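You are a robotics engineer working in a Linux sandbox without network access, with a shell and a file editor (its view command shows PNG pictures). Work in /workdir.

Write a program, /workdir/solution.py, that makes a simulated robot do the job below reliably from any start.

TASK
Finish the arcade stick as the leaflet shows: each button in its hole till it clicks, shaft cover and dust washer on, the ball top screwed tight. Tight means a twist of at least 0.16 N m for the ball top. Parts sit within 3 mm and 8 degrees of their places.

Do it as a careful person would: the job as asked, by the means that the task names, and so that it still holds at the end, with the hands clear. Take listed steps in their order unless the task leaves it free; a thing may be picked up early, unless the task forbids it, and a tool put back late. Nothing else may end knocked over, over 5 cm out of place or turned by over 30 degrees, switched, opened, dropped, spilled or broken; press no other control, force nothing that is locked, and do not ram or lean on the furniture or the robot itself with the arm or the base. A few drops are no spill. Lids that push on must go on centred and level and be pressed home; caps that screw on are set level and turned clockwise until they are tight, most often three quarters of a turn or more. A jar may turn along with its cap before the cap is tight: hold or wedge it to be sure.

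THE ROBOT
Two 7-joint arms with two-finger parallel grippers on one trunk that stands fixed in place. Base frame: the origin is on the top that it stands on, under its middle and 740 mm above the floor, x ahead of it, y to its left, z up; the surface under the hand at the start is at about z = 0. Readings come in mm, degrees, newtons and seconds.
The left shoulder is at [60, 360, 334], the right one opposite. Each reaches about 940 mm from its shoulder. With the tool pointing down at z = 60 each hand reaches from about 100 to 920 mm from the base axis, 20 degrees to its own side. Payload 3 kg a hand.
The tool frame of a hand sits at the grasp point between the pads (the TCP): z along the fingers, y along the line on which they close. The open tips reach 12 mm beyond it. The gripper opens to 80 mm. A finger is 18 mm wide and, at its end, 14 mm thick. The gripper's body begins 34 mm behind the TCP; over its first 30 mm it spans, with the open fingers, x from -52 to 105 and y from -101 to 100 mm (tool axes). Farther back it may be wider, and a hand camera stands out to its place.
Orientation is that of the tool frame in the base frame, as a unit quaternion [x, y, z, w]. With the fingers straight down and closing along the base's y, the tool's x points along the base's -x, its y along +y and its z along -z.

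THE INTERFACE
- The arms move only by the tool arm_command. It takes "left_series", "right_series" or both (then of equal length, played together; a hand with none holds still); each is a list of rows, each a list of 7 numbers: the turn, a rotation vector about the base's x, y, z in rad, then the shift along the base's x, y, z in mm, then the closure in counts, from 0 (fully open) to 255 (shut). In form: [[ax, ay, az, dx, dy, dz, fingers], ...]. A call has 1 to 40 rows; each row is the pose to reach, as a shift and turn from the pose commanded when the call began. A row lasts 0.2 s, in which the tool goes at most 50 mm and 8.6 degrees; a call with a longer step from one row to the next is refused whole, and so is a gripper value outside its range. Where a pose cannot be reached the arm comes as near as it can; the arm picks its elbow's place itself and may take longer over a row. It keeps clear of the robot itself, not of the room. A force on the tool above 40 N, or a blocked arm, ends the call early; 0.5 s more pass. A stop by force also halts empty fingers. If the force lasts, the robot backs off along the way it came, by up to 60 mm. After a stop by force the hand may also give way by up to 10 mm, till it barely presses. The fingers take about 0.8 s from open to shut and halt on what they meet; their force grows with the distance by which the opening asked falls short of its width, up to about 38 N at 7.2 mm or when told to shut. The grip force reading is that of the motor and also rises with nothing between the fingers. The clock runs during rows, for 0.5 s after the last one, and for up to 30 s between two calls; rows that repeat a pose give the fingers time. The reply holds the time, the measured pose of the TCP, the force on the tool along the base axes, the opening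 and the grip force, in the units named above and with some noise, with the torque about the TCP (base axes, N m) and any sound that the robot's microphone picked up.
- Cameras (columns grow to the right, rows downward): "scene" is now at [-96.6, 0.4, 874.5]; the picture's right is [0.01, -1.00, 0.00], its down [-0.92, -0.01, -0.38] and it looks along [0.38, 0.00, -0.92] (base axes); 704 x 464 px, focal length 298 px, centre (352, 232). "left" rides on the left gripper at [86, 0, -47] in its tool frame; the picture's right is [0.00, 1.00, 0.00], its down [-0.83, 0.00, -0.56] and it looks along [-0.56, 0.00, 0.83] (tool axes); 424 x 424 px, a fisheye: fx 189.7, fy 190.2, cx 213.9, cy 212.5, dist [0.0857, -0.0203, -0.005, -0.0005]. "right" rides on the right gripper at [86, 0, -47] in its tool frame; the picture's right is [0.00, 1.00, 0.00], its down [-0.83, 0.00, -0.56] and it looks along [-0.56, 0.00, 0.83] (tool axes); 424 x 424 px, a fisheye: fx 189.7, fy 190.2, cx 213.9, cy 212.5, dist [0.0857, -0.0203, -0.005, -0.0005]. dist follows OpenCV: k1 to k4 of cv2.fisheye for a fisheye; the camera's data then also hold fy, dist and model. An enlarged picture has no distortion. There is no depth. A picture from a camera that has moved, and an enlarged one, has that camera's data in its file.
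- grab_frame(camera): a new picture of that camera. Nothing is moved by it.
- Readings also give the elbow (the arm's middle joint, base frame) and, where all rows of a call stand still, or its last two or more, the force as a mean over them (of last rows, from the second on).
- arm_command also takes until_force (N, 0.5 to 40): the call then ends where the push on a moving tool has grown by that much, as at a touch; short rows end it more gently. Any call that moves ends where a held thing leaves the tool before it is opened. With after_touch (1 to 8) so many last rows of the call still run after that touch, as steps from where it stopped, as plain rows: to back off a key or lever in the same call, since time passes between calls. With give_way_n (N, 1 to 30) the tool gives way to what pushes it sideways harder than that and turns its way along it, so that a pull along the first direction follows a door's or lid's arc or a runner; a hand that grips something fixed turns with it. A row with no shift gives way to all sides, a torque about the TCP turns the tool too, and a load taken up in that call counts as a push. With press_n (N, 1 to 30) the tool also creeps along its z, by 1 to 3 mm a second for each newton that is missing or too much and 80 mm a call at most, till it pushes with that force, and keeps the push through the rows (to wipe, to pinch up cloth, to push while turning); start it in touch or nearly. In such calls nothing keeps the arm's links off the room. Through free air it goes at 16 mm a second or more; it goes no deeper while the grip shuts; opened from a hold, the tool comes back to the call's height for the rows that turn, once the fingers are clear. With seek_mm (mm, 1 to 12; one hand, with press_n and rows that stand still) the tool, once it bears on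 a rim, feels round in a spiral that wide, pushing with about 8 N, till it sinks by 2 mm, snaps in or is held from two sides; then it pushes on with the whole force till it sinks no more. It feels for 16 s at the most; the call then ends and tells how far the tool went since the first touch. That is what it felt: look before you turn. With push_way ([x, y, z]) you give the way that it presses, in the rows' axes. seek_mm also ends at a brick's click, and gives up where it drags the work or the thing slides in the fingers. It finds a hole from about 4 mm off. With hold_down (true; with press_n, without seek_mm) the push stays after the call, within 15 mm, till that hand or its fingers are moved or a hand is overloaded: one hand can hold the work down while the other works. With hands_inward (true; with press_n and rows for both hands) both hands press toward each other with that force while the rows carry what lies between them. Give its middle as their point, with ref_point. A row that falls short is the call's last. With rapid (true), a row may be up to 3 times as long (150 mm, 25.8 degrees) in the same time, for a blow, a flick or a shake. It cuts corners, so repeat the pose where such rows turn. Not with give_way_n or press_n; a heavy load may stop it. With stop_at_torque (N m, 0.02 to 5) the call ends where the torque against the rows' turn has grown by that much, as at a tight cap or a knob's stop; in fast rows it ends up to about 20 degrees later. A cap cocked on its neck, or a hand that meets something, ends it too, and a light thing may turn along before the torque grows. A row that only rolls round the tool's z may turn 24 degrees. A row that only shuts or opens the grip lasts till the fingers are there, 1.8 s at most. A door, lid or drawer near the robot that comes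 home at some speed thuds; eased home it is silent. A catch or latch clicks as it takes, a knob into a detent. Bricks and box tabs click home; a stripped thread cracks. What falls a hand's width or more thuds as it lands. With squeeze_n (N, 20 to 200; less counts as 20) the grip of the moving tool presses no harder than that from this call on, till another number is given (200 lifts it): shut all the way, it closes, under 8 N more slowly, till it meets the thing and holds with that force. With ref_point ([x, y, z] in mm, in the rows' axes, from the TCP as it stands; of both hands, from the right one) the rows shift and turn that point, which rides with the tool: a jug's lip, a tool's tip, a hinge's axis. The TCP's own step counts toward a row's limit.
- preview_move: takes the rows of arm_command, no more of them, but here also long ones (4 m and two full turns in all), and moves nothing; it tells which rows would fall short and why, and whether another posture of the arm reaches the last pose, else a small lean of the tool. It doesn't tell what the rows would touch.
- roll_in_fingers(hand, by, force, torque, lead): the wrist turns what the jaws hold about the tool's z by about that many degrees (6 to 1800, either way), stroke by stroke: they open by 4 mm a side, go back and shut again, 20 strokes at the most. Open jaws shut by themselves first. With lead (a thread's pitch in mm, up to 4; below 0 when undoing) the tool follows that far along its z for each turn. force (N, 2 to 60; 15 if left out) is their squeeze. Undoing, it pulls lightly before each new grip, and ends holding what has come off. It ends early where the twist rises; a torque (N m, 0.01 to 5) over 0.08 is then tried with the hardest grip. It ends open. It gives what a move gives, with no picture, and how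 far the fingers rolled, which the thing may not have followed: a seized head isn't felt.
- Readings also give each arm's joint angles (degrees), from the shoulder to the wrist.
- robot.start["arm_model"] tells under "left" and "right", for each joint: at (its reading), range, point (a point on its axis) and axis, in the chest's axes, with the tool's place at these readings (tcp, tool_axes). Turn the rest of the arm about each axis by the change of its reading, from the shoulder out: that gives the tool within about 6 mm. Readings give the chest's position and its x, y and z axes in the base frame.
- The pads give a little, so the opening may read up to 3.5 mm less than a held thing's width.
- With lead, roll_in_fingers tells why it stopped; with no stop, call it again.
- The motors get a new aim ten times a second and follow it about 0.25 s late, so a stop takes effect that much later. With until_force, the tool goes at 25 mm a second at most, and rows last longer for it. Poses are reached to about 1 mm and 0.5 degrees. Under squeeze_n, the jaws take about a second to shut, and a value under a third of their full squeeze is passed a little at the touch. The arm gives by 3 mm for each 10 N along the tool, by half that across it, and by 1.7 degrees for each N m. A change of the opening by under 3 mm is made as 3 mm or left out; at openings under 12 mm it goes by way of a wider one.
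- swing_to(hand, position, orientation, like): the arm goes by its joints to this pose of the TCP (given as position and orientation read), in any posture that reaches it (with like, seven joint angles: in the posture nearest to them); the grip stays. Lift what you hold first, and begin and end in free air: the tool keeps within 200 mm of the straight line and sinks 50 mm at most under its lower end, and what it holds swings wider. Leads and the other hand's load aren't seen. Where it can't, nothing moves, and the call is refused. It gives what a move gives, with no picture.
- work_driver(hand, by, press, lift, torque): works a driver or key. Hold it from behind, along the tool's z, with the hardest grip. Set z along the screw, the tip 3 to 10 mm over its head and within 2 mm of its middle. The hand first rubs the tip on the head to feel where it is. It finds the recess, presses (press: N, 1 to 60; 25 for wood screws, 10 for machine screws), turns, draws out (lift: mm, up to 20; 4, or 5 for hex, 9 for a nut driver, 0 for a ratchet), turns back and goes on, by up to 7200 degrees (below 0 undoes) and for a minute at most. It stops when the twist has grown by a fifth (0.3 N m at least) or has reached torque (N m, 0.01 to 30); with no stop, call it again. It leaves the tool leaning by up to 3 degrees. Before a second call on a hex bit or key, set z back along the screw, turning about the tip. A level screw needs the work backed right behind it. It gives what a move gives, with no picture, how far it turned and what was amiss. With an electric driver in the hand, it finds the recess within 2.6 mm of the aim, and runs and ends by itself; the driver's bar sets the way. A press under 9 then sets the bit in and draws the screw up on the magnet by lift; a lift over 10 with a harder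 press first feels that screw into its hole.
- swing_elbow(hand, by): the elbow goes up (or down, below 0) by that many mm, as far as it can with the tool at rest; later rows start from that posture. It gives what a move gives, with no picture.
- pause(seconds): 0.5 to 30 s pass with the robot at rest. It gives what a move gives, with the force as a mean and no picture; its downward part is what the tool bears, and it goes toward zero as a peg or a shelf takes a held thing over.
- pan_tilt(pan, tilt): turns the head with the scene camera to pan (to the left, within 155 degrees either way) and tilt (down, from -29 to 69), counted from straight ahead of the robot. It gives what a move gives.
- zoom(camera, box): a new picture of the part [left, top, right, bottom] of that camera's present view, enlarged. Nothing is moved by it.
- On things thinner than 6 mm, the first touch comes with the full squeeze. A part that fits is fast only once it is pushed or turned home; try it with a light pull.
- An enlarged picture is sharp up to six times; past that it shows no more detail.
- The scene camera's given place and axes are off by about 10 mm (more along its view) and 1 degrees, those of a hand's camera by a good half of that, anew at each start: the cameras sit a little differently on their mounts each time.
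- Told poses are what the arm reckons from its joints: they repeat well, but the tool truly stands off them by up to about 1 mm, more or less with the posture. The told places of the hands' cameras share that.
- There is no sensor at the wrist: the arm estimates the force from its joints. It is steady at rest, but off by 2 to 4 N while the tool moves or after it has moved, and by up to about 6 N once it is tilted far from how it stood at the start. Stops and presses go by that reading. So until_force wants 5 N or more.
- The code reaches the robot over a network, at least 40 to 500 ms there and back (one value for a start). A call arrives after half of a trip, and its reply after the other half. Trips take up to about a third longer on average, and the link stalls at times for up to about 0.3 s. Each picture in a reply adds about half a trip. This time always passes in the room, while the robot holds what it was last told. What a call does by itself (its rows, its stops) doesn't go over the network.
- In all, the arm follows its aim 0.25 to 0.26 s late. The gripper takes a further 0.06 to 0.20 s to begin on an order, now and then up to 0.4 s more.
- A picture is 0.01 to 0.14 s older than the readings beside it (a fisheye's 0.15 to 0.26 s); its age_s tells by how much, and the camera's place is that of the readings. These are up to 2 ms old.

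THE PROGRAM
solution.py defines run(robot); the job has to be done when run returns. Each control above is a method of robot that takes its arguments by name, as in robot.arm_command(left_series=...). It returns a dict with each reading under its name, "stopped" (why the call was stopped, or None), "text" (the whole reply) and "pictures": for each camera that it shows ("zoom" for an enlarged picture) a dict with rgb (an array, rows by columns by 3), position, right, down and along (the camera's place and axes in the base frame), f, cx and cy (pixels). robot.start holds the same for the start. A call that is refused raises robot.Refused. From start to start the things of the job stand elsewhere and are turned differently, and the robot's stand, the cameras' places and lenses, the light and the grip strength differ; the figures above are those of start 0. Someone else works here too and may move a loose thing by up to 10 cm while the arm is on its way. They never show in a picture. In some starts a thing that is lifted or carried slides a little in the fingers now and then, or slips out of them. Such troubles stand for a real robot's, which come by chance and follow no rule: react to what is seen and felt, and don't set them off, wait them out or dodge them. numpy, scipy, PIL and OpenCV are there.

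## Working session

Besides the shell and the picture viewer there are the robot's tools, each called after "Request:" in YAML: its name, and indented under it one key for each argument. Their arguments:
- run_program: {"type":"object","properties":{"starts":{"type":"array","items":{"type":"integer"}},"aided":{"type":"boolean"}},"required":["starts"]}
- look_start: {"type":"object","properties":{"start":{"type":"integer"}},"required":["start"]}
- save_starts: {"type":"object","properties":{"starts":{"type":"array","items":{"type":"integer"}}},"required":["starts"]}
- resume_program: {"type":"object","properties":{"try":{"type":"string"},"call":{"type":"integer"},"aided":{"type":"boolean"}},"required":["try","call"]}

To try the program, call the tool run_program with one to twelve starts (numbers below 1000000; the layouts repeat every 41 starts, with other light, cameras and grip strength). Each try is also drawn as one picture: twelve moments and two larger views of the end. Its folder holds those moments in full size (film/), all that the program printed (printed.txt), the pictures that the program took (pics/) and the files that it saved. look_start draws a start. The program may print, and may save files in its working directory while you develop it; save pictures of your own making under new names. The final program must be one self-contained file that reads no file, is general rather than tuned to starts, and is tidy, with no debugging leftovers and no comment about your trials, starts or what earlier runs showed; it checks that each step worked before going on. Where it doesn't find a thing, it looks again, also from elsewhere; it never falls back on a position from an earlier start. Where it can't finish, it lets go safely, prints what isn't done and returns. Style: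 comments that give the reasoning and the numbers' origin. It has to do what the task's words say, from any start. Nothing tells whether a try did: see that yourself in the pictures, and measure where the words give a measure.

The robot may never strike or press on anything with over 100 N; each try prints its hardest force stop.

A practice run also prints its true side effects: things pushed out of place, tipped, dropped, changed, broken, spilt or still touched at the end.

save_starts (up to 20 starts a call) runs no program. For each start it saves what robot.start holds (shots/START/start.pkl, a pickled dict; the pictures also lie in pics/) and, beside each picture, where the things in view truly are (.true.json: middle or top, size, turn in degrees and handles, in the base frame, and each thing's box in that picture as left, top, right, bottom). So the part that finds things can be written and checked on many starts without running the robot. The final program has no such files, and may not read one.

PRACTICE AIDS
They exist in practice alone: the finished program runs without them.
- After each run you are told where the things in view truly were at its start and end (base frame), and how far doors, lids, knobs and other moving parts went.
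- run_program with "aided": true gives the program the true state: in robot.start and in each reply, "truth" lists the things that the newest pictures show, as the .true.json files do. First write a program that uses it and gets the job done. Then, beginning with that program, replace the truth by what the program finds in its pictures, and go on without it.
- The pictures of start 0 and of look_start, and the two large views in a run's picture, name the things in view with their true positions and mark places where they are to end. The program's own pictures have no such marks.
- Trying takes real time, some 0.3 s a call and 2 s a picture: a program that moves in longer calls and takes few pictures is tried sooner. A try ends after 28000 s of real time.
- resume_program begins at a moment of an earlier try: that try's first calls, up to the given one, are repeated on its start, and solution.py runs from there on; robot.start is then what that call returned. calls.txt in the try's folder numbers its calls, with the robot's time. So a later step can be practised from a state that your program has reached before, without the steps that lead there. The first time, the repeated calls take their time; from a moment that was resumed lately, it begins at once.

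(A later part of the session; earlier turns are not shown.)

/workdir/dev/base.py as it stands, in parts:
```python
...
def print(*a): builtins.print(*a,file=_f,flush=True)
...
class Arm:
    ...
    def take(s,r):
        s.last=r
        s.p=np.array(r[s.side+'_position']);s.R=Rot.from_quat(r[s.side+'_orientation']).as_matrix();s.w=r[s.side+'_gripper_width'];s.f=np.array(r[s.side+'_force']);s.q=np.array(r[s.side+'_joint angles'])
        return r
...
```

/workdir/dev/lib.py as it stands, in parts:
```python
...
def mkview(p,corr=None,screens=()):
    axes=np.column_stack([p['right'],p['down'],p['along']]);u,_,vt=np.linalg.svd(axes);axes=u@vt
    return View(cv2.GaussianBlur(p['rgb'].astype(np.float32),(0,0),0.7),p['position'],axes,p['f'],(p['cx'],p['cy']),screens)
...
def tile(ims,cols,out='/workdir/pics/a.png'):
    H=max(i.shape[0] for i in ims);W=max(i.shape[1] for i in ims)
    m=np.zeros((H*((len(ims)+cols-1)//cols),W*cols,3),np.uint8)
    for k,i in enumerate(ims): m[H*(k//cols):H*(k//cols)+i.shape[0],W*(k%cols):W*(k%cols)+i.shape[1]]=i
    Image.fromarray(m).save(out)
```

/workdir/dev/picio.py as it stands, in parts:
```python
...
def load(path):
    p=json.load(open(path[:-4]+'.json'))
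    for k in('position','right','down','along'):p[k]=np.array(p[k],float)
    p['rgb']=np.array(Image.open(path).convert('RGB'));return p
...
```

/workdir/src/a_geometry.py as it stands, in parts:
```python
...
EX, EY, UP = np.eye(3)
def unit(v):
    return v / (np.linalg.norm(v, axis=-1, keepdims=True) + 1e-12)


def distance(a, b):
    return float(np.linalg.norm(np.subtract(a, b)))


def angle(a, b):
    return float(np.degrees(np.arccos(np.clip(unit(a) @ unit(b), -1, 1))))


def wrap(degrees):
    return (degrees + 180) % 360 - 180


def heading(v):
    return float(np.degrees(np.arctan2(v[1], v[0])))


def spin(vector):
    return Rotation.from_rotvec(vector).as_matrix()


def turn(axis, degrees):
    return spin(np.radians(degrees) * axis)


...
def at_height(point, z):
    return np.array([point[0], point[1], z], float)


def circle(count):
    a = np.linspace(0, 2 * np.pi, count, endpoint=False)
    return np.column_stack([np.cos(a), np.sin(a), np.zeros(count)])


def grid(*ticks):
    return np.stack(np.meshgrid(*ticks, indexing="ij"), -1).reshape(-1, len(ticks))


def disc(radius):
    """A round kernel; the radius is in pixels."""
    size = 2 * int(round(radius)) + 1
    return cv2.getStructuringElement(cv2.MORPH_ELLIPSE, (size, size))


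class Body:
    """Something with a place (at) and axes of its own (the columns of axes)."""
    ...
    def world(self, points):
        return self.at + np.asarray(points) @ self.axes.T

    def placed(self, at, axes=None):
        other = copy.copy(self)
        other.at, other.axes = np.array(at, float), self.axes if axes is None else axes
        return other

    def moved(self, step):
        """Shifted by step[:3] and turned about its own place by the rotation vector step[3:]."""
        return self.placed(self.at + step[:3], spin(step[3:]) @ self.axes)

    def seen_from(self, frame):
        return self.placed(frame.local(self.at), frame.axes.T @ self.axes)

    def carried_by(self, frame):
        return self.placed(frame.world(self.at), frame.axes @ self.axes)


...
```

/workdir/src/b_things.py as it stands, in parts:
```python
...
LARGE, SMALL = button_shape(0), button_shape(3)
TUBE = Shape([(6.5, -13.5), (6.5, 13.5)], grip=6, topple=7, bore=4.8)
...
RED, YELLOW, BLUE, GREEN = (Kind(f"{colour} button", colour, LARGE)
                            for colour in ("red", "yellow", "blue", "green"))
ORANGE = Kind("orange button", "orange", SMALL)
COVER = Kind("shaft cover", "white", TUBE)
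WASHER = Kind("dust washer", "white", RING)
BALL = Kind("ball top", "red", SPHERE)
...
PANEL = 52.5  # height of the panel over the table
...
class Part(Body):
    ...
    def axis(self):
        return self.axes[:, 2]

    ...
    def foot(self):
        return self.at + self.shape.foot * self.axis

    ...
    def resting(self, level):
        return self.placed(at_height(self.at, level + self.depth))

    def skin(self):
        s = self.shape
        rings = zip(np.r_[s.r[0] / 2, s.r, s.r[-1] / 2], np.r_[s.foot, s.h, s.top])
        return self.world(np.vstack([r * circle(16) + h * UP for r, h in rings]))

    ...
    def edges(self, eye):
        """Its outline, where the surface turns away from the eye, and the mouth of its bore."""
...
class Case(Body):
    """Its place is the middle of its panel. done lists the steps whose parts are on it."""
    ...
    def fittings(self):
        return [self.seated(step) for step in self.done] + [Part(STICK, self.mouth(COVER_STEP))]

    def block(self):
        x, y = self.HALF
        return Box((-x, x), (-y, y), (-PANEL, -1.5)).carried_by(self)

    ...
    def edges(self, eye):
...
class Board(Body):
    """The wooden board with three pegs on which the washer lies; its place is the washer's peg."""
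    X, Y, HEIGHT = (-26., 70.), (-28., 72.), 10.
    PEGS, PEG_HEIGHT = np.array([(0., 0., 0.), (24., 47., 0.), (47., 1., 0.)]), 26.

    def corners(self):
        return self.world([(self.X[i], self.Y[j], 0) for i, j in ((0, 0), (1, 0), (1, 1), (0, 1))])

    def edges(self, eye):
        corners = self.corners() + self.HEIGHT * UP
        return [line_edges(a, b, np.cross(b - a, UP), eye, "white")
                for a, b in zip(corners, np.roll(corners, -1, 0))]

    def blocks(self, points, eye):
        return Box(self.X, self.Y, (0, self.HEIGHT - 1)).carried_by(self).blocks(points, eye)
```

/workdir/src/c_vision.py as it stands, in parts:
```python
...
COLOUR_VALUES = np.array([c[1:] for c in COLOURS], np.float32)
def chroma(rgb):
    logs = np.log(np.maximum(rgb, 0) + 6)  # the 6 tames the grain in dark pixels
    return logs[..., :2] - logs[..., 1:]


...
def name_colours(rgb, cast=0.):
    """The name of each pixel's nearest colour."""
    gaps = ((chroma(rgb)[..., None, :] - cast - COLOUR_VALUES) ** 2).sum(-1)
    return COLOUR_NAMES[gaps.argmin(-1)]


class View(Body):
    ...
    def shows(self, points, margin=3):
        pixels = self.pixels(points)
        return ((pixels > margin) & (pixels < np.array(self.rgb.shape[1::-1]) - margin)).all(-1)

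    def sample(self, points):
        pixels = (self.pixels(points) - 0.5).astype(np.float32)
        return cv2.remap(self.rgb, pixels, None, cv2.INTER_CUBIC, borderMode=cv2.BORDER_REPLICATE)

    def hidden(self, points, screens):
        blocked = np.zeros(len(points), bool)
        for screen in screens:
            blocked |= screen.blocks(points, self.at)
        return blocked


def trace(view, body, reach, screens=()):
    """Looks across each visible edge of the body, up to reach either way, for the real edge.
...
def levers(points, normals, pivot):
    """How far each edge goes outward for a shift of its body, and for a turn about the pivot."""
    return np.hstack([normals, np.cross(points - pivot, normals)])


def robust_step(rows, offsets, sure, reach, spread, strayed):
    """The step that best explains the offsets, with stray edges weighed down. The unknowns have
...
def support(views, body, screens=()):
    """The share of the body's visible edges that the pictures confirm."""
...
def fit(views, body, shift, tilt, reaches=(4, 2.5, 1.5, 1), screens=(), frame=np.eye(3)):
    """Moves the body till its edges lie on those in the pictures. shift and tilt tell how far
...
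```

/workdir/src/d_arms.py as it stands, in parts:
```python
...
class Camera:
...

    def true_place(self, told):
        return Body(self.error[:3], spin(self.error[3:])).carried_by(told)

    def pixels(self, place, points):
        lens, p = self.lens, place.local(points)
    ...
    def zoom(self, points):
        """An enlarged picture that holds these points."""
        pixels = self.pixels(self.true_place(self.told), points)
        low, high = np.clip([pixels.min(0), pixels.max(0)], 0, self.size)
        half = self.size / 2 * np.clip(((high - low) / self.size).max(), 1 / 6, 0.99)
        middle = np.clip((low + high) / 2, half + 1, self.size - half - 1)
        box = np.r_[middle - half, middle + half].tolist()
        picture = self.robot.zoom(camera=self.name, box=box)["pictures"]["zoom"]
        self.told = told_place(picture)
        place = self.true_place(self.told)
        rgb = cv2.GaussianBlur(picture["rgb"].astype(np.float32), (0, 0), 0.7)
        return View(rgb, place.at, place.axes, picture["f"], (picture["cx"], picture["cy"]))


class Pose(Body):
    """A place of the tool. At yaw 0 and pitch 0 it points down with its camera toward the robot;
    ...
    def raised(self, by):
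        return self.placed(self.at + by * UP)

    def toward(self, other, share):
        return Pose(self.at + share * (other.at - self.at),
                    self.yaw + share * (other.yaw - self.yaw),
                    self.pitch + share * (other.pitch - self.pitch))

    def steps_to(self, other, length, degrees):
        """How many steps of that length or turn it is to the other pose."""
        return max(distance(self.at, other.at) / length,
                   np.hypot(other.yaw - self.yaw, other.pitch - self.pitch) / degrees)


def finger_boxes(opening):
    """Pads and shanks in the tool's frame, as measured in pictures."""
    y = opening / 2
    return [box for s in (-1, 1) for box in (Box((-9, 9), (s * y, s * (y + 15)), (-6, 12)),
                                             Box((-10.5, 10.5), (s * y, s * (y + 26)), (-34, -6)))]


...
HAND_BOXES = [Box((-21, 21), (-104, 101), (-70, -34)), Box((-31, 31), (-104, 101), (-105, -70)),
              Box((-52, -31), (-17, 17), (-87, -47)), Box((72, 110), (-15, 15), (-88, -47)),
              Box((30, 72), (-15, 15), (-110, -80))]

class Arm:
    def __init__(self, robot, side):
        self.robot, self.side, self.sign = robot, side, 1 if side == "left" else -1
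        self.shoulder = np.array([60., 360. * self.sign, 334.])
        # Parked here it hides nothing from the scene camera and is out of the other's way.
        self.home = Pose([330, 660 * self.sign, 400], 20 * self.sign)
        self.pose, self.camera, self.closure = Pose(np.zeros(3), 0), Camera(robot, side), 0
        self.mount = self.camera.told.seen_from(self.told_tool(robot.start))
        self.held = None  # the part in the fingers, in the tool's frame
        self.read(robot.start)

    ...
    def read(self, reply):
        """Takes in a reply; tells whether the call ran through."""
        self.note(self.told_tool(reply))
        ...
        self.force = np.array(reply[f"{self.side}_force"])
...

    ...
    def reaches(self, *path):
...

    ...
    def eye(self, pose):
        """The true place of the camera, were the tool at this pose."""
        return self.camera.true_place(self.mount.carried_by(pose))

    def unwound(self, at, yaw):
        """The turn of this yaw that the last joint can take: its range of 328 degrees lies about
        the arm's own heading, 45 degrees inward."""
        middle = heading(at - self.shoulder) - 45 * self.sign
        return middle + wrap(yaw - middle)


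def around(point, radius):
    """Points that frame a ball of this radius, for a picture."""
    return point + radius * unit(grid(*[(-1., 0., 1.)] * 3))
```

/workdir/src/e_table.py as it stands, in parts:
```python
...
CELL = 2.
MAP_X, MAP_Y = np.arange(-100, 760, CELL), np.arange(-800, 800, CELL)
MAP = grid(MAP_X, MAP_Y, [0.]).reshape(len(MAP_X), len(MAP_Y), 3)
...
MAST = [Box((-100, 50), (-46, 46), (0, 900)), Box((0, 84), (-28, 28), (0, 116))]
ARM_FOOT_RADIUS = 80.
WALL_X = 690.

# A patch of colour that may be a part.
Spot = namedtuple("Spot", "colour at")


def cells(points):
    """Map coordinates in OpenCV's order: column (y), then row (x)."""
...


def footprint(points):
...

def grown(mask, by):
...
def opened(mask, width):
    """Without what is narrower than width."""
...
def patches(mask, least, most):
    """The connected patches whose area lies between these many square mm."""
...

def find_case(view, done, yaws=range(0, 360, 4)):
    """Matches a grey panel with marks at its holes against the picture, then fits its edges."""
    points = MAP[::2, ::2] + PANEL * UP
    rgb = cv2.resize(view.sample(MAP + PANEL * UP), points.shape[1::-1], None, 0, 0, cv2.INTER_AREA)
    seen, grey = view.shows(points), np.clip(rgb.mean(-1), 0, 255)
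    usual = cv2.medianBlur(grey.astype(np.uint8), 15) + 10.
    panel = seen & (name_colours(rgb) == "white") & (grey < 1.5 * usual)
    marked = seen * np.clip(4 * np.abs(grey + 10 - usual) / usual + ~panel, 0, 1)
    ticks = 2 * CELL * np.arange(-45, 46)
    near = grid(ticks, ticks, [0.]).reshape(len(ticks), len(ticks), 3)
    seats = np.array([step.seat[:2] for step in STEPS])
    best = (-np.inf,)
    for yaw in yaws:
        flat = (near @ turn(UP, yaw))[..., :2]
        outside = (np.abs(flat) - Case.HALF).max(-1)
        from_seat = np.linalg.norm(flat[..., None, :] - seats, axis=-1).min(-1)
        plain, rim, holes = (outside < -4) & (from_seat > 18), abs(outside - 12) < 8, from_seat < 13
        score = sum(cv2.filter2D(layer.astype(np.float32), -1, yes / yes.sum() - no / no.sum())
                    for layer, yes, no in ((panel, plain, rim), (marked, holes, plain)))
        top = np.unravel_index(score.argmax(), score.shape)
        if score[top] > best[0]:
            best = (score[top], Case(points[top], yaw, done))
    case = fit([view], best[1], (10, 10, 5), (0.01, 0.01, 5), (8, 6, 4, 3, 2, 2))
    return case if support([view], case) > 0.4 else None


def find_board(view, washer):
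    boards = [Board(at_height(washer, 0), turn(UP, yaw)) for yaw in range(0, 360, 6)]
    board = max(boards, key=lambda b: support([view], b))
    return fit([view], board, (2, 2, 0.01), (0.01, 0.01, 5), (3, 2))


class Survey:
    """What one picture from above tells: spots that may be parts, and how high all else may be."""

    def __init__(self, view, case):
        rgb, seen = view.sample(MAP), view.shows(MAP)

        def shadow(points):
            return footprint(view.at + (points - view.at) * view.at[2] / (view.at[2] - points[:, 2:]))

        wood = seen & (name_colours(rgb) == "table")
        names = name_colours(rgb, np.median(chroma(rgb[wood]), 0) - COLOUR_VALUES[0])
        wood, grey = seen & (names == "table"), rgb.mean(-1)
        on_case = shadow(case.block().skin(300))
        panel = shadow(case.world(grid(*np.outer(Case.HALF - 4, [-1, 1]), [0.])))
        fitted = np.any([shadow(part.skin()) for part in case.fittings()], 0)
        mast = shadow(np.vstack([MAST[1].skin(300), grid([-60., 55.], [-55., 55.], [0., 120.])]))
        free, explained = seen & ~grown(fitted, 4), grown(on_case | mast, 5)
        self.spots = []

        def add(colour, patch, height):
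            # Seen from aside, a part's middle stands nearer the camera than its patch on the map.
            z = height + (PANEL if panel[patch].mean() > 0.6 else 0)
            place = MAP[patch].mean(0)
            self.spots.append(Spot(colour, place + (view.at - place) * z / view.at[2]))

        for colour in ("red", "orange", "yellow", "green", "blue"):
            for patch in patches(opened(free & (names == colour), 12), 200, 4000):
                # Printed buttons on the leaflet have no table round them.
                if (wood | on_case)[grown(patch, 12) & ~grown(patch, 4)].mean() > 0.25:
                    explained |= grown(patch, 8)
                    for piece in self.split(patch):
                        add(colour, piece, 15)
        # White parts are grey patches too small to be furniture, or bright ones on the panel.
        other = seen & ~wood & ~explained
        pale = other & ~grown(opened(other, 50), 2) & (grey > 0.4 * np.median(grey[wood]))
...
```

```bash
cd /workdir; python3 - <<'E'
s=open('src/e_table.py').read()
i=s.index('def find_board')
s=s[:i]
s=s.replace('''# A patch of colour that may be a part.
Spot = namedtuple("Spot", "colour at")
''','''# A part that a picture suggests, and how much speaks for it (0..1).
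Spot = namedtuple("Spot", "part likelihood")
''')
s+='''def find_board(view, washer):
    boards = [Board(at_height(washer.at, 0), turn(UP, yaw)) for yaw in range(0, 360, 6)]
    board = max(boards, key=lambda b: support([view], b))
    board = fit([view], board, (2, 2, 0.01), (0.01, 0.01, 5), (3, 2))
    return board if support([view], board) > 0.42 else None


class Survey:
    """What one picture from above tells: spots that may be parts, and how high all else may be."""

    def __init__(self, view, case):
        self.view, self.spots = view, []
        rgb, seen = view.sample(MAP), view.shows(MAP)
        seen[seen] = ~view.hidden(MAP[seen], view.screens)
        # The table's wood tells the light's colour cast.
        wood = seen & (name_colours(rgb) == "table")
        names = name_colours(rgb, np.median(chroma(rgb[wood]), 0) - COLOUR_VALUES[0]
                             if wood.any() else 0.)
        wood, grey = seen & (names == "table"), rgb.mean(-1)
        self.panel = seen & self.shadow(case.world(grid(*np.outer(Case.HALF - 4, [-1, 1]), [0.])))
        fitted = np.any([self.shadow(part.skin()) for part in case.fittings()], 0)
        mast = np.vstack([MAST[1].skin(300), grid([-100., 55.], [-55., 55.], [0., 120.])])
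        explained = grown(self.shadow(case.block().skin(300)) | self.shadow(mast), 5)
        free, ground = seen & ~grown(fitted, 4), wood | explained

        # Glare bleaches much of a glossy cap, so the colours vote over a few mm round each cell.
        kinds = (RED, ORANGE, YELLOW, GREEN, BLUE)
        votes = np.array([cv2.GaussianBlur((free & (names == kind.colour)).astype(np.float32),
                                           (0, 0), 5 / CELL) for kind in kinds])
        vivid, winner = votes.sum(0) > 0.3, votes.argmax(0)
        for k, kind in enumerate(kinds):
            for patch in patches(opened(vivid & (winner == k), 14), 250, 4500):
                # Printed buttons on the leaflet have no table round them.
                if ground[grown(patch, 12) & ~grown(patch, 4)].mean() > 0.3:
                    explained |= grown(patch, 6)
                    for piece in self.split(patch):
                        self.add([RED, BALL] if kind is RED else [kind], piece, 1.)

        # White parts are grey patches too small to be furniture, or bright ones on the panel.
        other = seen & ~wood & ~explained
        pale = other & ~grown(opened(other, 50), 2) & (grey > 0.4 * np.median(grey[ground & seen]))
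        if self.panel.any():
            pale |= opened(free & self.panel & ~grown(vivid, 6)
                           & (grey > 1.5 * np.median(grey[self.panel])), 8)
        for patch in patches(opened(grown(pale, 2), 10), 150, 2200):
            alone = (wood | explained)[grown(patch, 12) & ~grown(patch, 3)].mean()
            if alone > 0.5:
                self.add([WASHER if patch.sum() * CELL ** 2 > 950 else COVER], patch, alone ** 3)
            if alone > 0.9:
                other &= ~grown(patch, 4)
        self.guess = self.guess_heights(opened(other, 8) | ~seen)

    def shadow(self, points):
        """The cells of the map that these points hide from the camera."""
        eye = self.view.at
        return footprint(eye + (points - eye) * eye[2] / np.maximum(eye[2] - points[:, 2:], 1))

    def add(self, kinds, patch, likelihood):
        for kind in kinds:
            # Seen from aside, a part's middle stands nearer the camera than its patch on the map.
            level = PANEL if self.panel[patch].mean() > 0.6 else Board.SEAT * (kind is WASHER)
            place, eye = MAP[patch].mean(0), self.view.at
            part = Part(kind, place + (eye - place) * (level - kind.shape.foot) / eye[2])
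            fitted = fit([self.view], part, (3, 3, 0.01), 0.01, (4, 3, 2))
            self.spots.append(Spot(part, likelihood * (0.2 + 0.8 * support([self.view], fitted))))

    @staticmethod
    def split(patch):
        """Two parts of one colour may touch; one covers 2000 square mm at the most."""
        if patch.sum() * CELL ** 2 < 2000:
            return [patch]
        offsets = MAP - MAP[patch].mean(0)
        ahead = offsets @ np.linalg.svd(offsets[patch], full_matrices=False)[2][0] > 0
        return [patch & ahead, patch & ~ahead]

    @staticmethod
    def guess_heights(other):
        """One picture gives no heights, so these err on the high side: the things on the rack
        stand a little in from its edge and are 105 mm high at most, and the leaflets at the back
        rise by 1.65 mm for each mm from their feet, to 265 mm."""
        other = ~opened(~other, 24)
        inward = cv2.distanceTransform(other.astype(np.uint8), cv2.DIST_L2, 5) * CELL
        behind = np.zeros(other.shape, np.float32)
        for row in np.flatnonzero(MAP_X > 420):
            behind[row] = (behind[row - 1] + CELL) * other[row]
        heights = np.maximum(np.minimum(5 * inward, 108), np.minimum(2 * behind, 270))
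        return heights
'''
open('src/e_table.py','w').write(s)
s=open('src/b_things.py').read()
s=s.replace("    X, Y, HEIGHT = (-26., 70.), (-28., 72.), 10.\n","    X, Y, HEIGHT = (-26., 70.), (-28., 72.), 10.\n    SEAT = 22.  # how high the washer lies\n")
open('src/b_things.py','w').write(s)
E
cat > dev/t4.py <<'E'
exec(open('dev/lib.py').read())
import time,json
ims=[]
for s in (1,4,6,9,10,14,17,18):
    S=pickle.load(open(f'runs/013_start{s}/survey.pkl','rb'));v=mkview(S[0][0]);tr={o['name']+str(o['centre']):o for p,t in S for o in t}
    t=time.time();c=find_case(v,[]);t1=time.time();sv=Survey(v,c);t2=time.time()
    w=sorted([p for p in sv.spots if p.part.kind is WASHER],key=lambda p:-p.likelihood);b=find_board(v,w[0].part) if w else None
    print(s,b and round(heading(b.axes[:,0])),[o['yaw'] for o in tr.values() if 'washer' in o['name']],'t',round(t1-t,1),round(t2-t1,1),round(time.time()-t2,1))
    T=[o for o in tr.values() if any(k in o['name'] for k in('button','ball','washer','cover'))]
    def near(p):
        o=min(T,key=lambda o:distance(o['centre'][:2],p.at[:2]));return distance(o['centre'][:2],p.at[:2])<35 and p.kind.name in o['name']
    print('   ',' '.join(f"{p.part.kind.name[:3]}{'' if near(p.part) else '!'}{p.likelihood:.2f}" for p in sv.spots))
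    im=np.clip(v.sample(MAP),0,255).astype(np.uint8);im[...,2]=np.clip(im[...,2]+sv.guess*.9,0,255)
    for p in sv.spots: cv2.circle(im,tuple(int(x) for x in cells(p.part.at)),9,(255,255,255),1)
    for P in [c.world(np.array([[-1,-1,0],[1,-1,0],[1,1,0],[-1,1,0]])*[132,87,0])]+([b.corners()] if b else []): cv2.polylines(im,[cells(P).astype(np.int32)],True,(0,255,0))
    ims.append(im[400:30:-1,670:130:-1])
tile(ims,3)
E
python3 dev/t4.py
```

```text
1 -86 [-88.0] t 0.8 0.5 0.1
    red!0.80 bal0.91 red0.75 bal!0.76 red0.90 bal!0.81 ora0.91 yel0.80 gre0.86 blu0.57 blu0.89 sha!0.07 sha!0.07 sha!0.08 dus0.97 sha0.64 dus!0.15 dus!0.20 sha!0.24 sha!0.22
4 -88 [-88.0] t 0.8 0.4 0.1
    red0.92 bal!0.82 red!0.72 bal0.87 red0.94 bal!0.77 ora0.92 yel0.89 gre0.90 blu0.89 blu0.96 sha!0.09 sha!0.08 sha0.61 dus0.98 sha!0.21
6 -88 [-89.0] t 0.8 0.5 0.1
    red0.71 bal!0.77 red0.77 bal!0.77 red!0.67 bal0.90 ora0.82 yel0.87 gre0.91 blu0.90 blu0.97 sha!0.08 sha!0.15 dus0.98 sha0.71 sha!0.27 sha!0.24 sha!0.21
9 -89 [-87.0] t 0.8 0.5 0.1
    red!0.72 bal0.68 red0.88 bal!0.80 red0.86 bal!0.79 ora0.79 yel0.83 gre0.66 blu0.85 blu0.81 sha!0.07 sha!0.08 sha!0.07 dus0.98 sha0.68 dus!0.17 dus!0.15 sha!0.18
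10 -74 [-75.0] t 0.9 0.5 0.1
    red0.88 bal!0.82 red0.93 bal!0.79 red!0.78 bal0.87 ora0.91 yel0.87 gre0.90 blu0.67 blu0.94 sha!0.07 sha!0.07 sha!0.08 sha0.63 dus0.99 sha!0.08 sha!0.20 sha!0.24 sha!0.17 sha!0.06
14 -91 [-90.0] t 0.9 0.5 0.1
    red0.94 bal!0.89 red!0.58 bal0.67 red0.93 bal!0.79 ora0.93 yel0.89 gre0.68 blu0.94 blu0.92 sha!0.31 sha!0.06 sha!0.41 sha!0.07 sha!0.07 sha0.78 dus0.99 sha!0.18
17 -76 [-77.0] t 0.9 0.5 0.1
    red0.81 bal!0.77 red0.93 bal!0.79 red!0.72 bal0.86 ora0.81 yel0.87 gre0.91 blu0.96 blu0.96 sha!0.08 sha!0.08 dus0.97 sha0.21 sha!0.24 sha!0.20 sha!0.21 sha!0.14
18 -77 [-77.0] t 0.9 0.5 0.1
    red0.75 bal!0.67 red0.87 bal!0.81 red!0.71 bal0.83 ora0.86 yel0.74 gre0.90 blu0.90 blu0.73 sha!0.07 sha0.72 dus0.98 sha!0.21 sha!0.23 sha!0.19
```

View /workdir/pics/a.png

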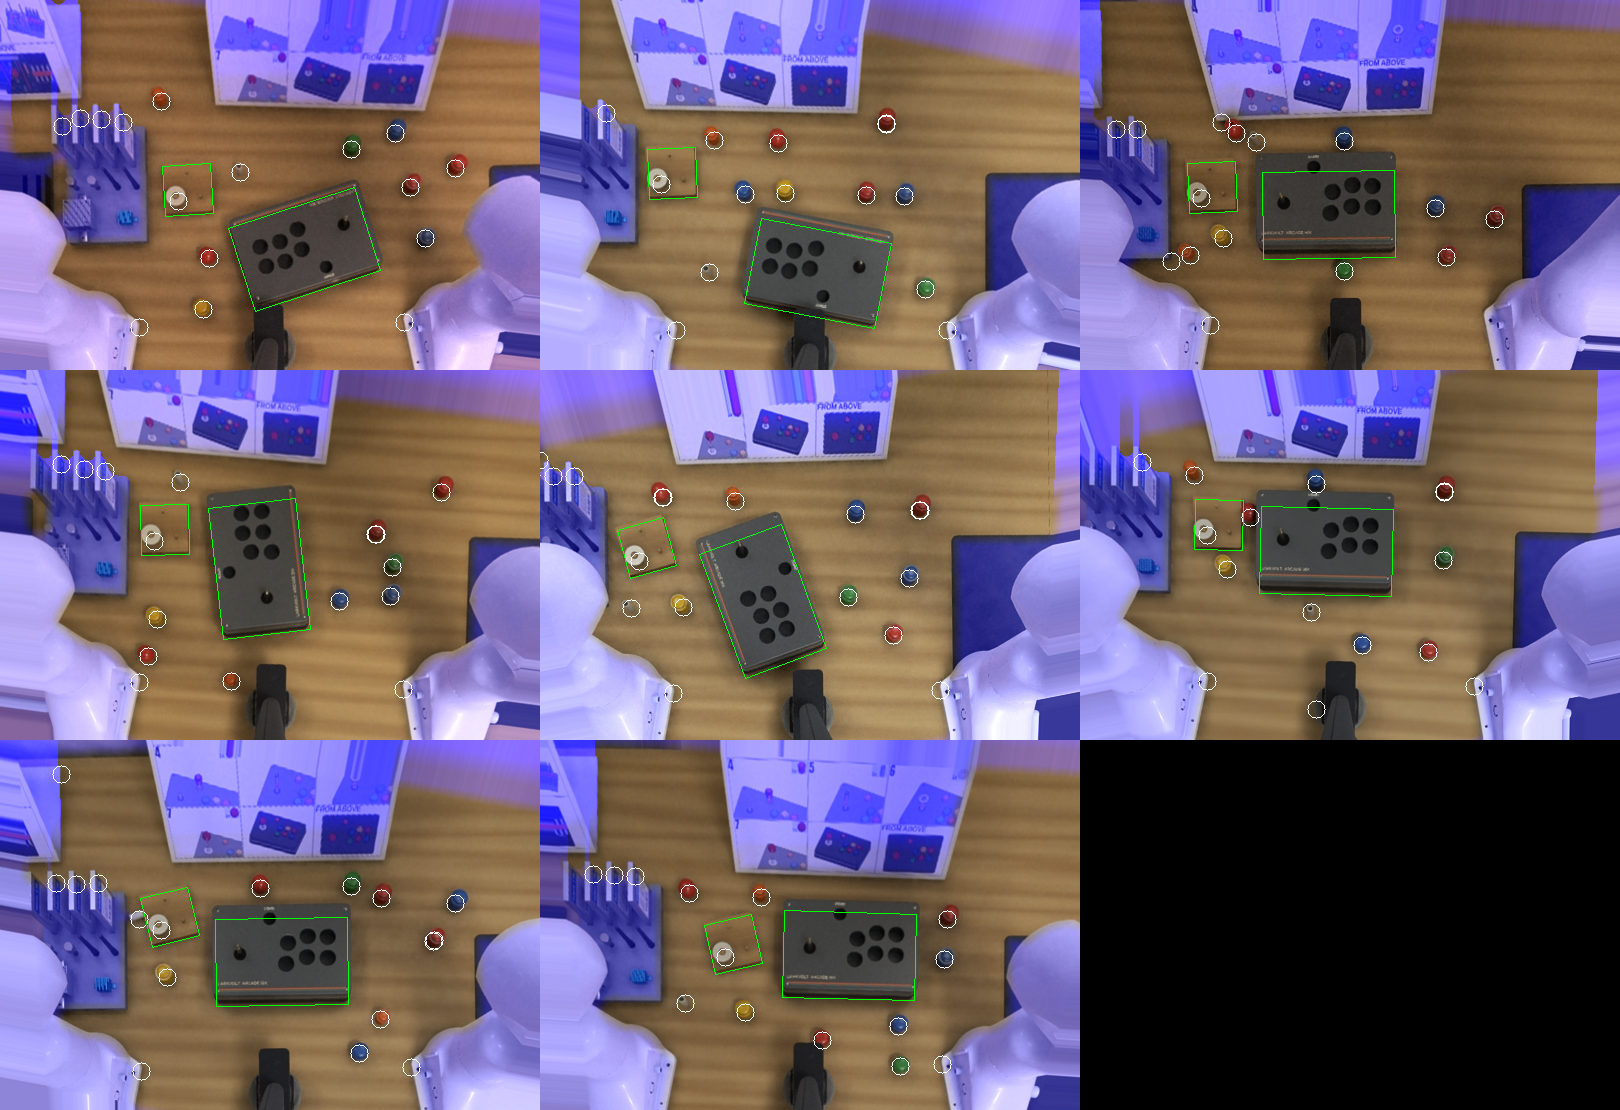

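```bash
cd /workdir; python3 - <<'E'
s=open('src/e_table.py').read()
s=s.replace('''# A part that a picture suggests, and how much speaks for it (0..1).
Spot = namedtuple("Spot", "part likelihood")
''','''# A patch that may be a part of one of these kinds; alone is how free of furniture it stands (0..1).
Spot = namedtuple("Spot", "kinds at level alone")
''')
a=s.index("    def add(self, kinds");b=s.index("    @staticmethod\n    def split")
s=s[:a]+'''    def add(self, kinds, patch, alone):
        # Seen from aside, a part's middle stands nearer the camera than its patch on the map.
        level = PANEL if self.panel[patch].mean() > 0.6 else Board.SEAT * (WASHER in kinds)
        place, eye = MAP[patch].mean(0), self.view.at
        at = place + (eye - place) * (level - kinds[0].shape.foot) / eye[2]
        self.spots.append(Spot(kinds, at, level, alone))

'''+s[b:]
s=s.replace("patch, alone ** 3)","patch, alone)")
s=s.replace('''        other = seen & ~wood & ~explained
        pale = other & ~grown(opened(other, 50), 2) & (grey > 0.4 * np.median(grey[ground & seen]))
''','''        other = seen & ~wood & ~explained
        pale = (other & ~grown(opened(other, 50), 2) & (from_arm_feet() > ARM_FOOT_RADIUS + 25)
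                & (grey > 0.4 * np.median(grey[ground & seen])))
''')
s=s.replace('''def find_case(''','''def from_arm_feet():
    return np.hypot(MAP[..., 0] - SHOULDER[0], np.abs(MAP[..., 1]) - SHOULDER[1])


def find_case(''')
s=s.replace('''class Survey:''','''def ways_to_rest(kind, at, level):
    """Upright, on its head, and on its side in every direction."""
    shape, axes = kind.shape, [UP]
    if shape is TUBE:
        axes += list(circle(12)[:6])
    elif shape in (LARGE, SMALL):  # lying, a button rests on its flange and its foot: 5 degrees up
        axes += [-UP, *(circle(12) + 0.09 * UP)]
    return [Part(kind, at, axis).resting(level) for axis in axes]


def recognise(view, kind, at, level, reach):
    """The part of this kind that best explains the picture near this place, and its support."""
    tried = []
    for guess in ways_to_rest(kind, at, level):
        swivel = 15 if 10 < guess.tilt < 170 else 0.01
        part = fit([view], guess, (reach, reach, 0.3), (0.01, 0.01, swivel), (reach, reach / 2, 2))
        tried.append((support([view], part), part))
    # It may also lean on something, or stand on something thin.
    leeway = 0.01 if kind is BALL else 4
    part = fit([view], max(tried, key=lambda t: t[0])[1], (2, 2, 1), leeway, (2, 1.5, 1, 1))
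    return part, support([view], part)


class Survey:''')
open('src/e_table.py','w').write(s)
s=open('src/d_arms.py').read()
s=s.replace('''class Arm:
''','''SHOULDER = np.array([60., 360., 334.])  # the left one


class Arm:
''').replace("np.array([60., 360. * self.sign, 334.])","SHOULDER * [1, self.sign, 1]")
open('src/d_arms.py','w').write(s)
E
cat > src/f_planning.py <<'E'


# ------------------------------------------------------------------------------------ planning

class Setback(Exception):
    """A step did not go as planned; the job looks again and starts that step over."""


HOVER = 60.  # from so far over a grasp the hand camera sees the part well past the fingers
LANE_X = 420.  # along this line both arms reach everywhere, clear of their own columns
PITCHES = (-36, 60)  # beyond these the hand touches the table with a part standing on it
STRAIGHT = 13.  # with more pitch than this the finger tips come too low over the panel

# A way to hold a part or to put it somewhere; the least costly one in reach is taken.
Option = namedtuple("Option", "cost arm pose opening")


class Room:
    """How high things stand over each cell of the map, as layers with a price for entering."""

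    def __init__(self, case, board, spots, guess):
        known = np.where((from_arm_feet() < ARM_FOOT_RADIUS) | (MAP[..., 0] > WALL_X), 900., 0.)
        lumps = [case.block().skin(300) + 1.5 * UP, *(box.skin(1000) for box in MAST),
                 *(part.skin() for part in case.fittings()),
                 *(Part(spot.kinds[0], spot.at).skin() for spot in spots)]
        if board:
            lumps += [board.corners() + Board.HEIGHT * UP,
                      *(board.world(peg + 5 * circle(8) + Board.PEG_HEIGHT * UP)
                        for peg in Board.PEGS)]
        for points in lumps:
            known = np.maximum(known, footprint(points) * points[:, 2].max())
        self.taken = np.maximum(known, guess) > 0

        def widened(heights, by):
            return cv2.dilate(heights.astype(np.float32), disc(by / CELL))

        # The price is for each mm that the hand dips into a layer, up to 10 mm for what is known.
        self.layers = [(widened(known, 2), 1e6, 10), (widened(known, 6), 3, 10),
                       (widened(known, 12), 1, 10), (guess, 3, 60), (widened(guess, 16), 0.4, 60)]

    def dips(self, heights, points):
        column, row = np.clip(np.round(cells(points)).astype(int), 0,
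                              np.array(heights.shape[::-1]) - 1).T
        return max(0., (heights[row, column] - points[:, 2]).max())

    def risk(self, arm, pose, hand):
        """The price of standing at this pose; hand is what outline() gives."""
        fingers, body = (pose.world(points) for points in hand)
        points = np.vstack([fingers - UP, body - 4 * UP, around(arm.wrist(pose), 75)])
        return sum(price * min(self.dips(heights, points), most)
                   for heights, price, most in self.layers)

    def sees(self, eye, target):
        return self.dips(self.layers[0][0], np.linspace(target, eye, 40)[2:]) == 0

    def clearings(self, near):
        """Places on the bare table with the most room round them, best first."""
        room = cv2.distanceTransform((~self.taken).astype(np.uint8), cv2.DIST_L2, 5) * CELL
        handy = (MAP[..., 0] > 150) & (MAP[..., 0] < 540) & (from_arm_feet() > 260)
        worth = handy * (np.minimum(room, 90) - 0.03 * np.linalg.norm(MAP - near, axis=-1))
        for _ in range(5):
            place = MAP[np.unravel_index(worth.argmax(), worth.shape)]
            worth = worth * (np.linalg.norm(MAP - place, axis=-1) > 70)
            yield place


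# The last link of the arm is a drum round the tool's axis behind the hand.
HAND_BODY = np.vstack([*(box.skin(9) for box in HAND_BOXES),
                       *(90 * circle(40) - back * UP for back in (110, 150, 190))])


def outline(opening):
    return np.vstack([box.skin(4) for box in finger_boxes(opening)]), HAND_BODY


def route(room, arm, goal, *onward):
    """Poses that lead up, across and down to the goal, such that the onward ones are in reach
    too. A low way is preferred: what slips from the fingers then has not far to fall."""
    fingers, body = outline(arm.opening)
    hand = (np.vstack([fingers, arm.held.skin()]) if arm.held else fingers, body)
    ways = []
    for height in (135, 200, 300):
        start, end = (pose.raised(max(0., height - pose.at[2])) for pose in (arm.pose, goal))
        lane = [pose.placed([LANE_X, *pose.at[1:]]) for pose in (start, end)]
        for path in ([start, end], [start, *lane, end]):
            poses = [a.toward(b, share) for a, b in zip(path, path[1:])
                     for share in np.linspace(0, 1, int(a.steps_to(b, 20, 10)) + 2)]
            cost = max(room.risk(arm, pose.raised(-10), hand) + arm.strain(pose) for pose in poses)
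            ways.append((cost + height / 20 + 2 * len(path), [*path, goal]))
    for cost, path in sorted(ways, key=lambda way: way[0])[:3]:
        if cost < 1e5 and arm.reaches(*path, *onward):
            return path
    return None


def choose(room, options, above):
    """The least costly option that an arm can reach, and the way to that height over it."""
    failed = []
    for option in sorted(options, key=lambda o: o.cost):
        if option.cost > 1e5 or len(failed) > 40:
            break
        if all(f.arm is not option.arm or f.pose.steps_to(option.pose, 30, 20) > 1 for f in failed):
            path = route(room, option.arm, option.pose.raised(above), option.pose)
            if path:
                return option, path
            failed.append(option)
    raise Setback("no free way in reach")


def righting_pitch(held):
    """The tool's pitch at which the held part stands most nearly upright."""
    return float(np.degrees(np.arctan2(held.axis[0], -held.axis[2])))


def held_tilt(held, pitch):
    return angle(Pose(np.zeros(3), 0, pitch).axes @ held.axis, UP)


def grasp_pose(part, yaw, pitch, aside=0.):
    """The part's grip lies 4 mm short of the finger tips, toward their lower corner; the ball
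    lies in the middle of the pads. aside shifts the grasp along the tool's x."""
    pose = Pose(np.zeros(3), yaw, pitch)
    bite = np.array([aside - 6 * np.sin(np.radians(pitch)), 0, 3 if part.kind is BALL else 8])
    along = abs(part.axis @ pose.axes[:, 1]) > 0.7  # taken end to end
    pose = pose.placed(part.at + (0 if along else part.shape.grip) * part.axis - pose.axes @ bite)
    tips = pose.world([(-9, 0, 12), (9, 0, 12)])[:, 2].min()
    return pose.raised(max(0., part.at[2] - part.depth + 1.5 - tips) * (part.kind is not WASHER))


def grasps(room, arms, part):
    """Every way to take the part, priced by how near the hand comes to things and by how well
    the part can then be stood upright."""
    options, skin = [], part.skin() - part.at
    ends = [part, Part(part.kind, part.at, -part.axis)] if part.kind is COVER else [part]
    for part in ends if part.tilt > 45 else [max(ends, key=lambda end: end.axis[2])]:
        lying = 15 < part.tilt < 165
        step = 90 if lying and part.kind is not BALL else 15
        for yaw in heading(part.axis) * lying + np.arange(0, 360, step):
            opening = np.ptp(skin @ turn(UP, yaw)[:, 1]) + 10
            hand = outline(opening)
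            for pitch, aside in grid(np.arange(PITCHES[0], PITCHES[1], 6 - 3 * lying),
                                     (0, -5, 5) if lying else (0,)):
                pose = grasp_pose(part, yaw, pitch, aside)
                held = part.seen_from(pose)
                needed = abs(righting_pitch(held))
                left = held_tilt(held, np.clip(righting_pitch(held), *np.add(PITCHES, (3, -3))))
                cost = (0.4 * needed + 30 * (needed > STRAIGHT or part.kind is BALL and needed > 1)
                        + 2 * left + 80 * (left > part.shape.topple) + 3 * abs(aside))
                for arm in arms:
                    pose = Pose(pose.at, arm.unwound(pose.at, yaw), pitch)
                    blind = not room.sees(arm.eye(pose.raised(HOVER)).at, part.at)
                    options.append(Option(cost + room.risk(arm, pose, hand) + arm.strain(pose)
                                          + 25 * blind + arm.effort(pose), arm, pose, opening))
    return options


def holding(held, foot, yaw, pitch):
    """The pose of the tool that puts the held part's foot at this point."""
    pose = Pose(np.zeros(3), yaw, pitch)
    return pose.placed(foot - pose.axes @ held.foot)


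def placings(room, arm, foot, pitches):
    """Every way to bring the held part's foot to this point and let go there."""
    hand, options = outline(arm.opening + 10), []
    for yaw, pitch in grid(np.arange(0, 360, 15), pitches):
        pose = holding(arm.held, foot, arm.unwound(foot, yaw), pitch)
        low = arm.held.carried_by(pose)
        pose = pose.raised(foot[2] + low.depth - low.at[2])
        options.append(Option(4 * held_tilt(arm.held, pitch) + room.risk(arm, pose, hand)
                              + arm.strain(pose) + arm.effort(pose), arm, pose, arm.opening + 10))
    return options
E
python3 - <<'E'
s=open('/workdir/src/d_arms.py').read()
s=s.replace('''        return middle + wrap(yaw - middle)
''','''        return middle + wrap(yaw - middle)

    def wrist(self, pose):
        """The wrist joint lies 210 mm behind the tool and 88 mm off its axis, toward the arm."""
        back = pose.world([0, 0, -210])
        return back + 88 * unit(np.cross(pose.axes[:, 2],
                                         np.cross(self.shoulder - back, pose.axes[:, 2])))

    def strain(self, pose):
        """A price for poses near the end of the elbow's or the last joint's range."""
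        span = distance(self.wrist(pose), self.shoulder)
        twist = abs(pose.yaw - self.unwound(pose.at, heading(pose.at - self.shoulder) - 45 * self.sign))
        return (0.3 * max(0., 300 - span, span - 620) + 3 * max(0., 225 - span, span - 710)
                + 0.5 * max(0., twist - 110))

    def effort(self, pose):
        """A small price for the way there, to settle ties."""
        return 0.004 * distance(self.pose.at, pose.at) + 0.02 * abs(self.pose.yaw - pose.yaw)
''')
s=s.replace('''    def unwound(self, at, yaw):
        """The turn of this yaw that the last joint can take: its range of 328 degrees lies about
        the arm's own heading, 45 degrees inward."""
        middle = heading(at - self.shoulder) - 45 * self.sign
        return middle + wrap(yaw - middle)
''','''    def easy_yaw(self, at):
        """The last joint's range of 328 degrees lies about the arm's heading, 45 degrees inward."""
        return heading(at - self.shoulder) - 45 * self.sign

    def unwound(self, at, yaw):
        """The turn of this yaw that the last joint can take."""
        return self.easy_yaw(at) + wrap(yaw - self.easy_yaw(at))
''').replace("abs(pose.yaw - self.unwound(pose.at, heading(pose.at - self.shoulder) - 45 * self.sign))","abs(pose.yaw - self.easy_yaw(pose.at))")
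open('/workdir/src/d_arms.py','w').write(s)
s=open('/workdir/src/c_vision.py').read()
s+='''

def calibrate(views, case, error, spread, case_spread):
    """Finds the camera's error and the case's place with which all views agree on its edges.
    The views stand where the camera was told to be; the spreads tell what to trust how far."""
    spread = np.r_[np.repeat(spread, 3), case_spread, case_spread, 0.01, 0.01, 0.01, case_spread / 3]
    spread[[3, 4, 5, 9, 10, 11]] *= np.pi / 180
    strayed = np.r_[error, np.zeros(6)]
    for reach in (10, 8, 5, 3, 2, 1.5, 1, 1):
        rows, traces = [], []
        for view in views:
            view = corrected(view, strayed[:6])
            points, normals, *found = trace(view, case, max(reach, 1.5 * view.at[2] / view.f))
            rows.append(np.hstack([-levers(points, normals, view.at) @ np.kron(np.eye(2), view.axes),
                                   levers(points, normals, case.at)]))
            traces.append(found)
        step = robust_step(np.vstack(rows), *map(np.concatenate, zip(*traces)), reach, spread,
                           strayed)
        strayed += step
        case = case.moved(step[6:])
    return strayed[:6], case


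def corrected(camera, error):
    """The camera where it truly is; the error is a shift and a turn in its own axes."""
    return camera.placed(camera.world(error[:3]), camera.axes @ spin(error[3:]))
'''
open('/workdir/src/c_vision.py','w').write(s)
s=open('/workdir/src/d_arms.py').read()
s=s.replace('''    def true_place(self, told):
        return Body(self.error[:3], spin(self.error[3:])).carried_by(told)

''','').replace("self.true_place(self.told)","corrected(self.told, self.error)").replace("self.camera.true_place(self.mount.carried_by(pose))","corrected(self.mount.carried_by(pose), self.camera.error)")
open('/workdir/src/d_arms.py','w').write(s)
E
grep -n "true_place" src/*.py
```

```text
(no output)
```

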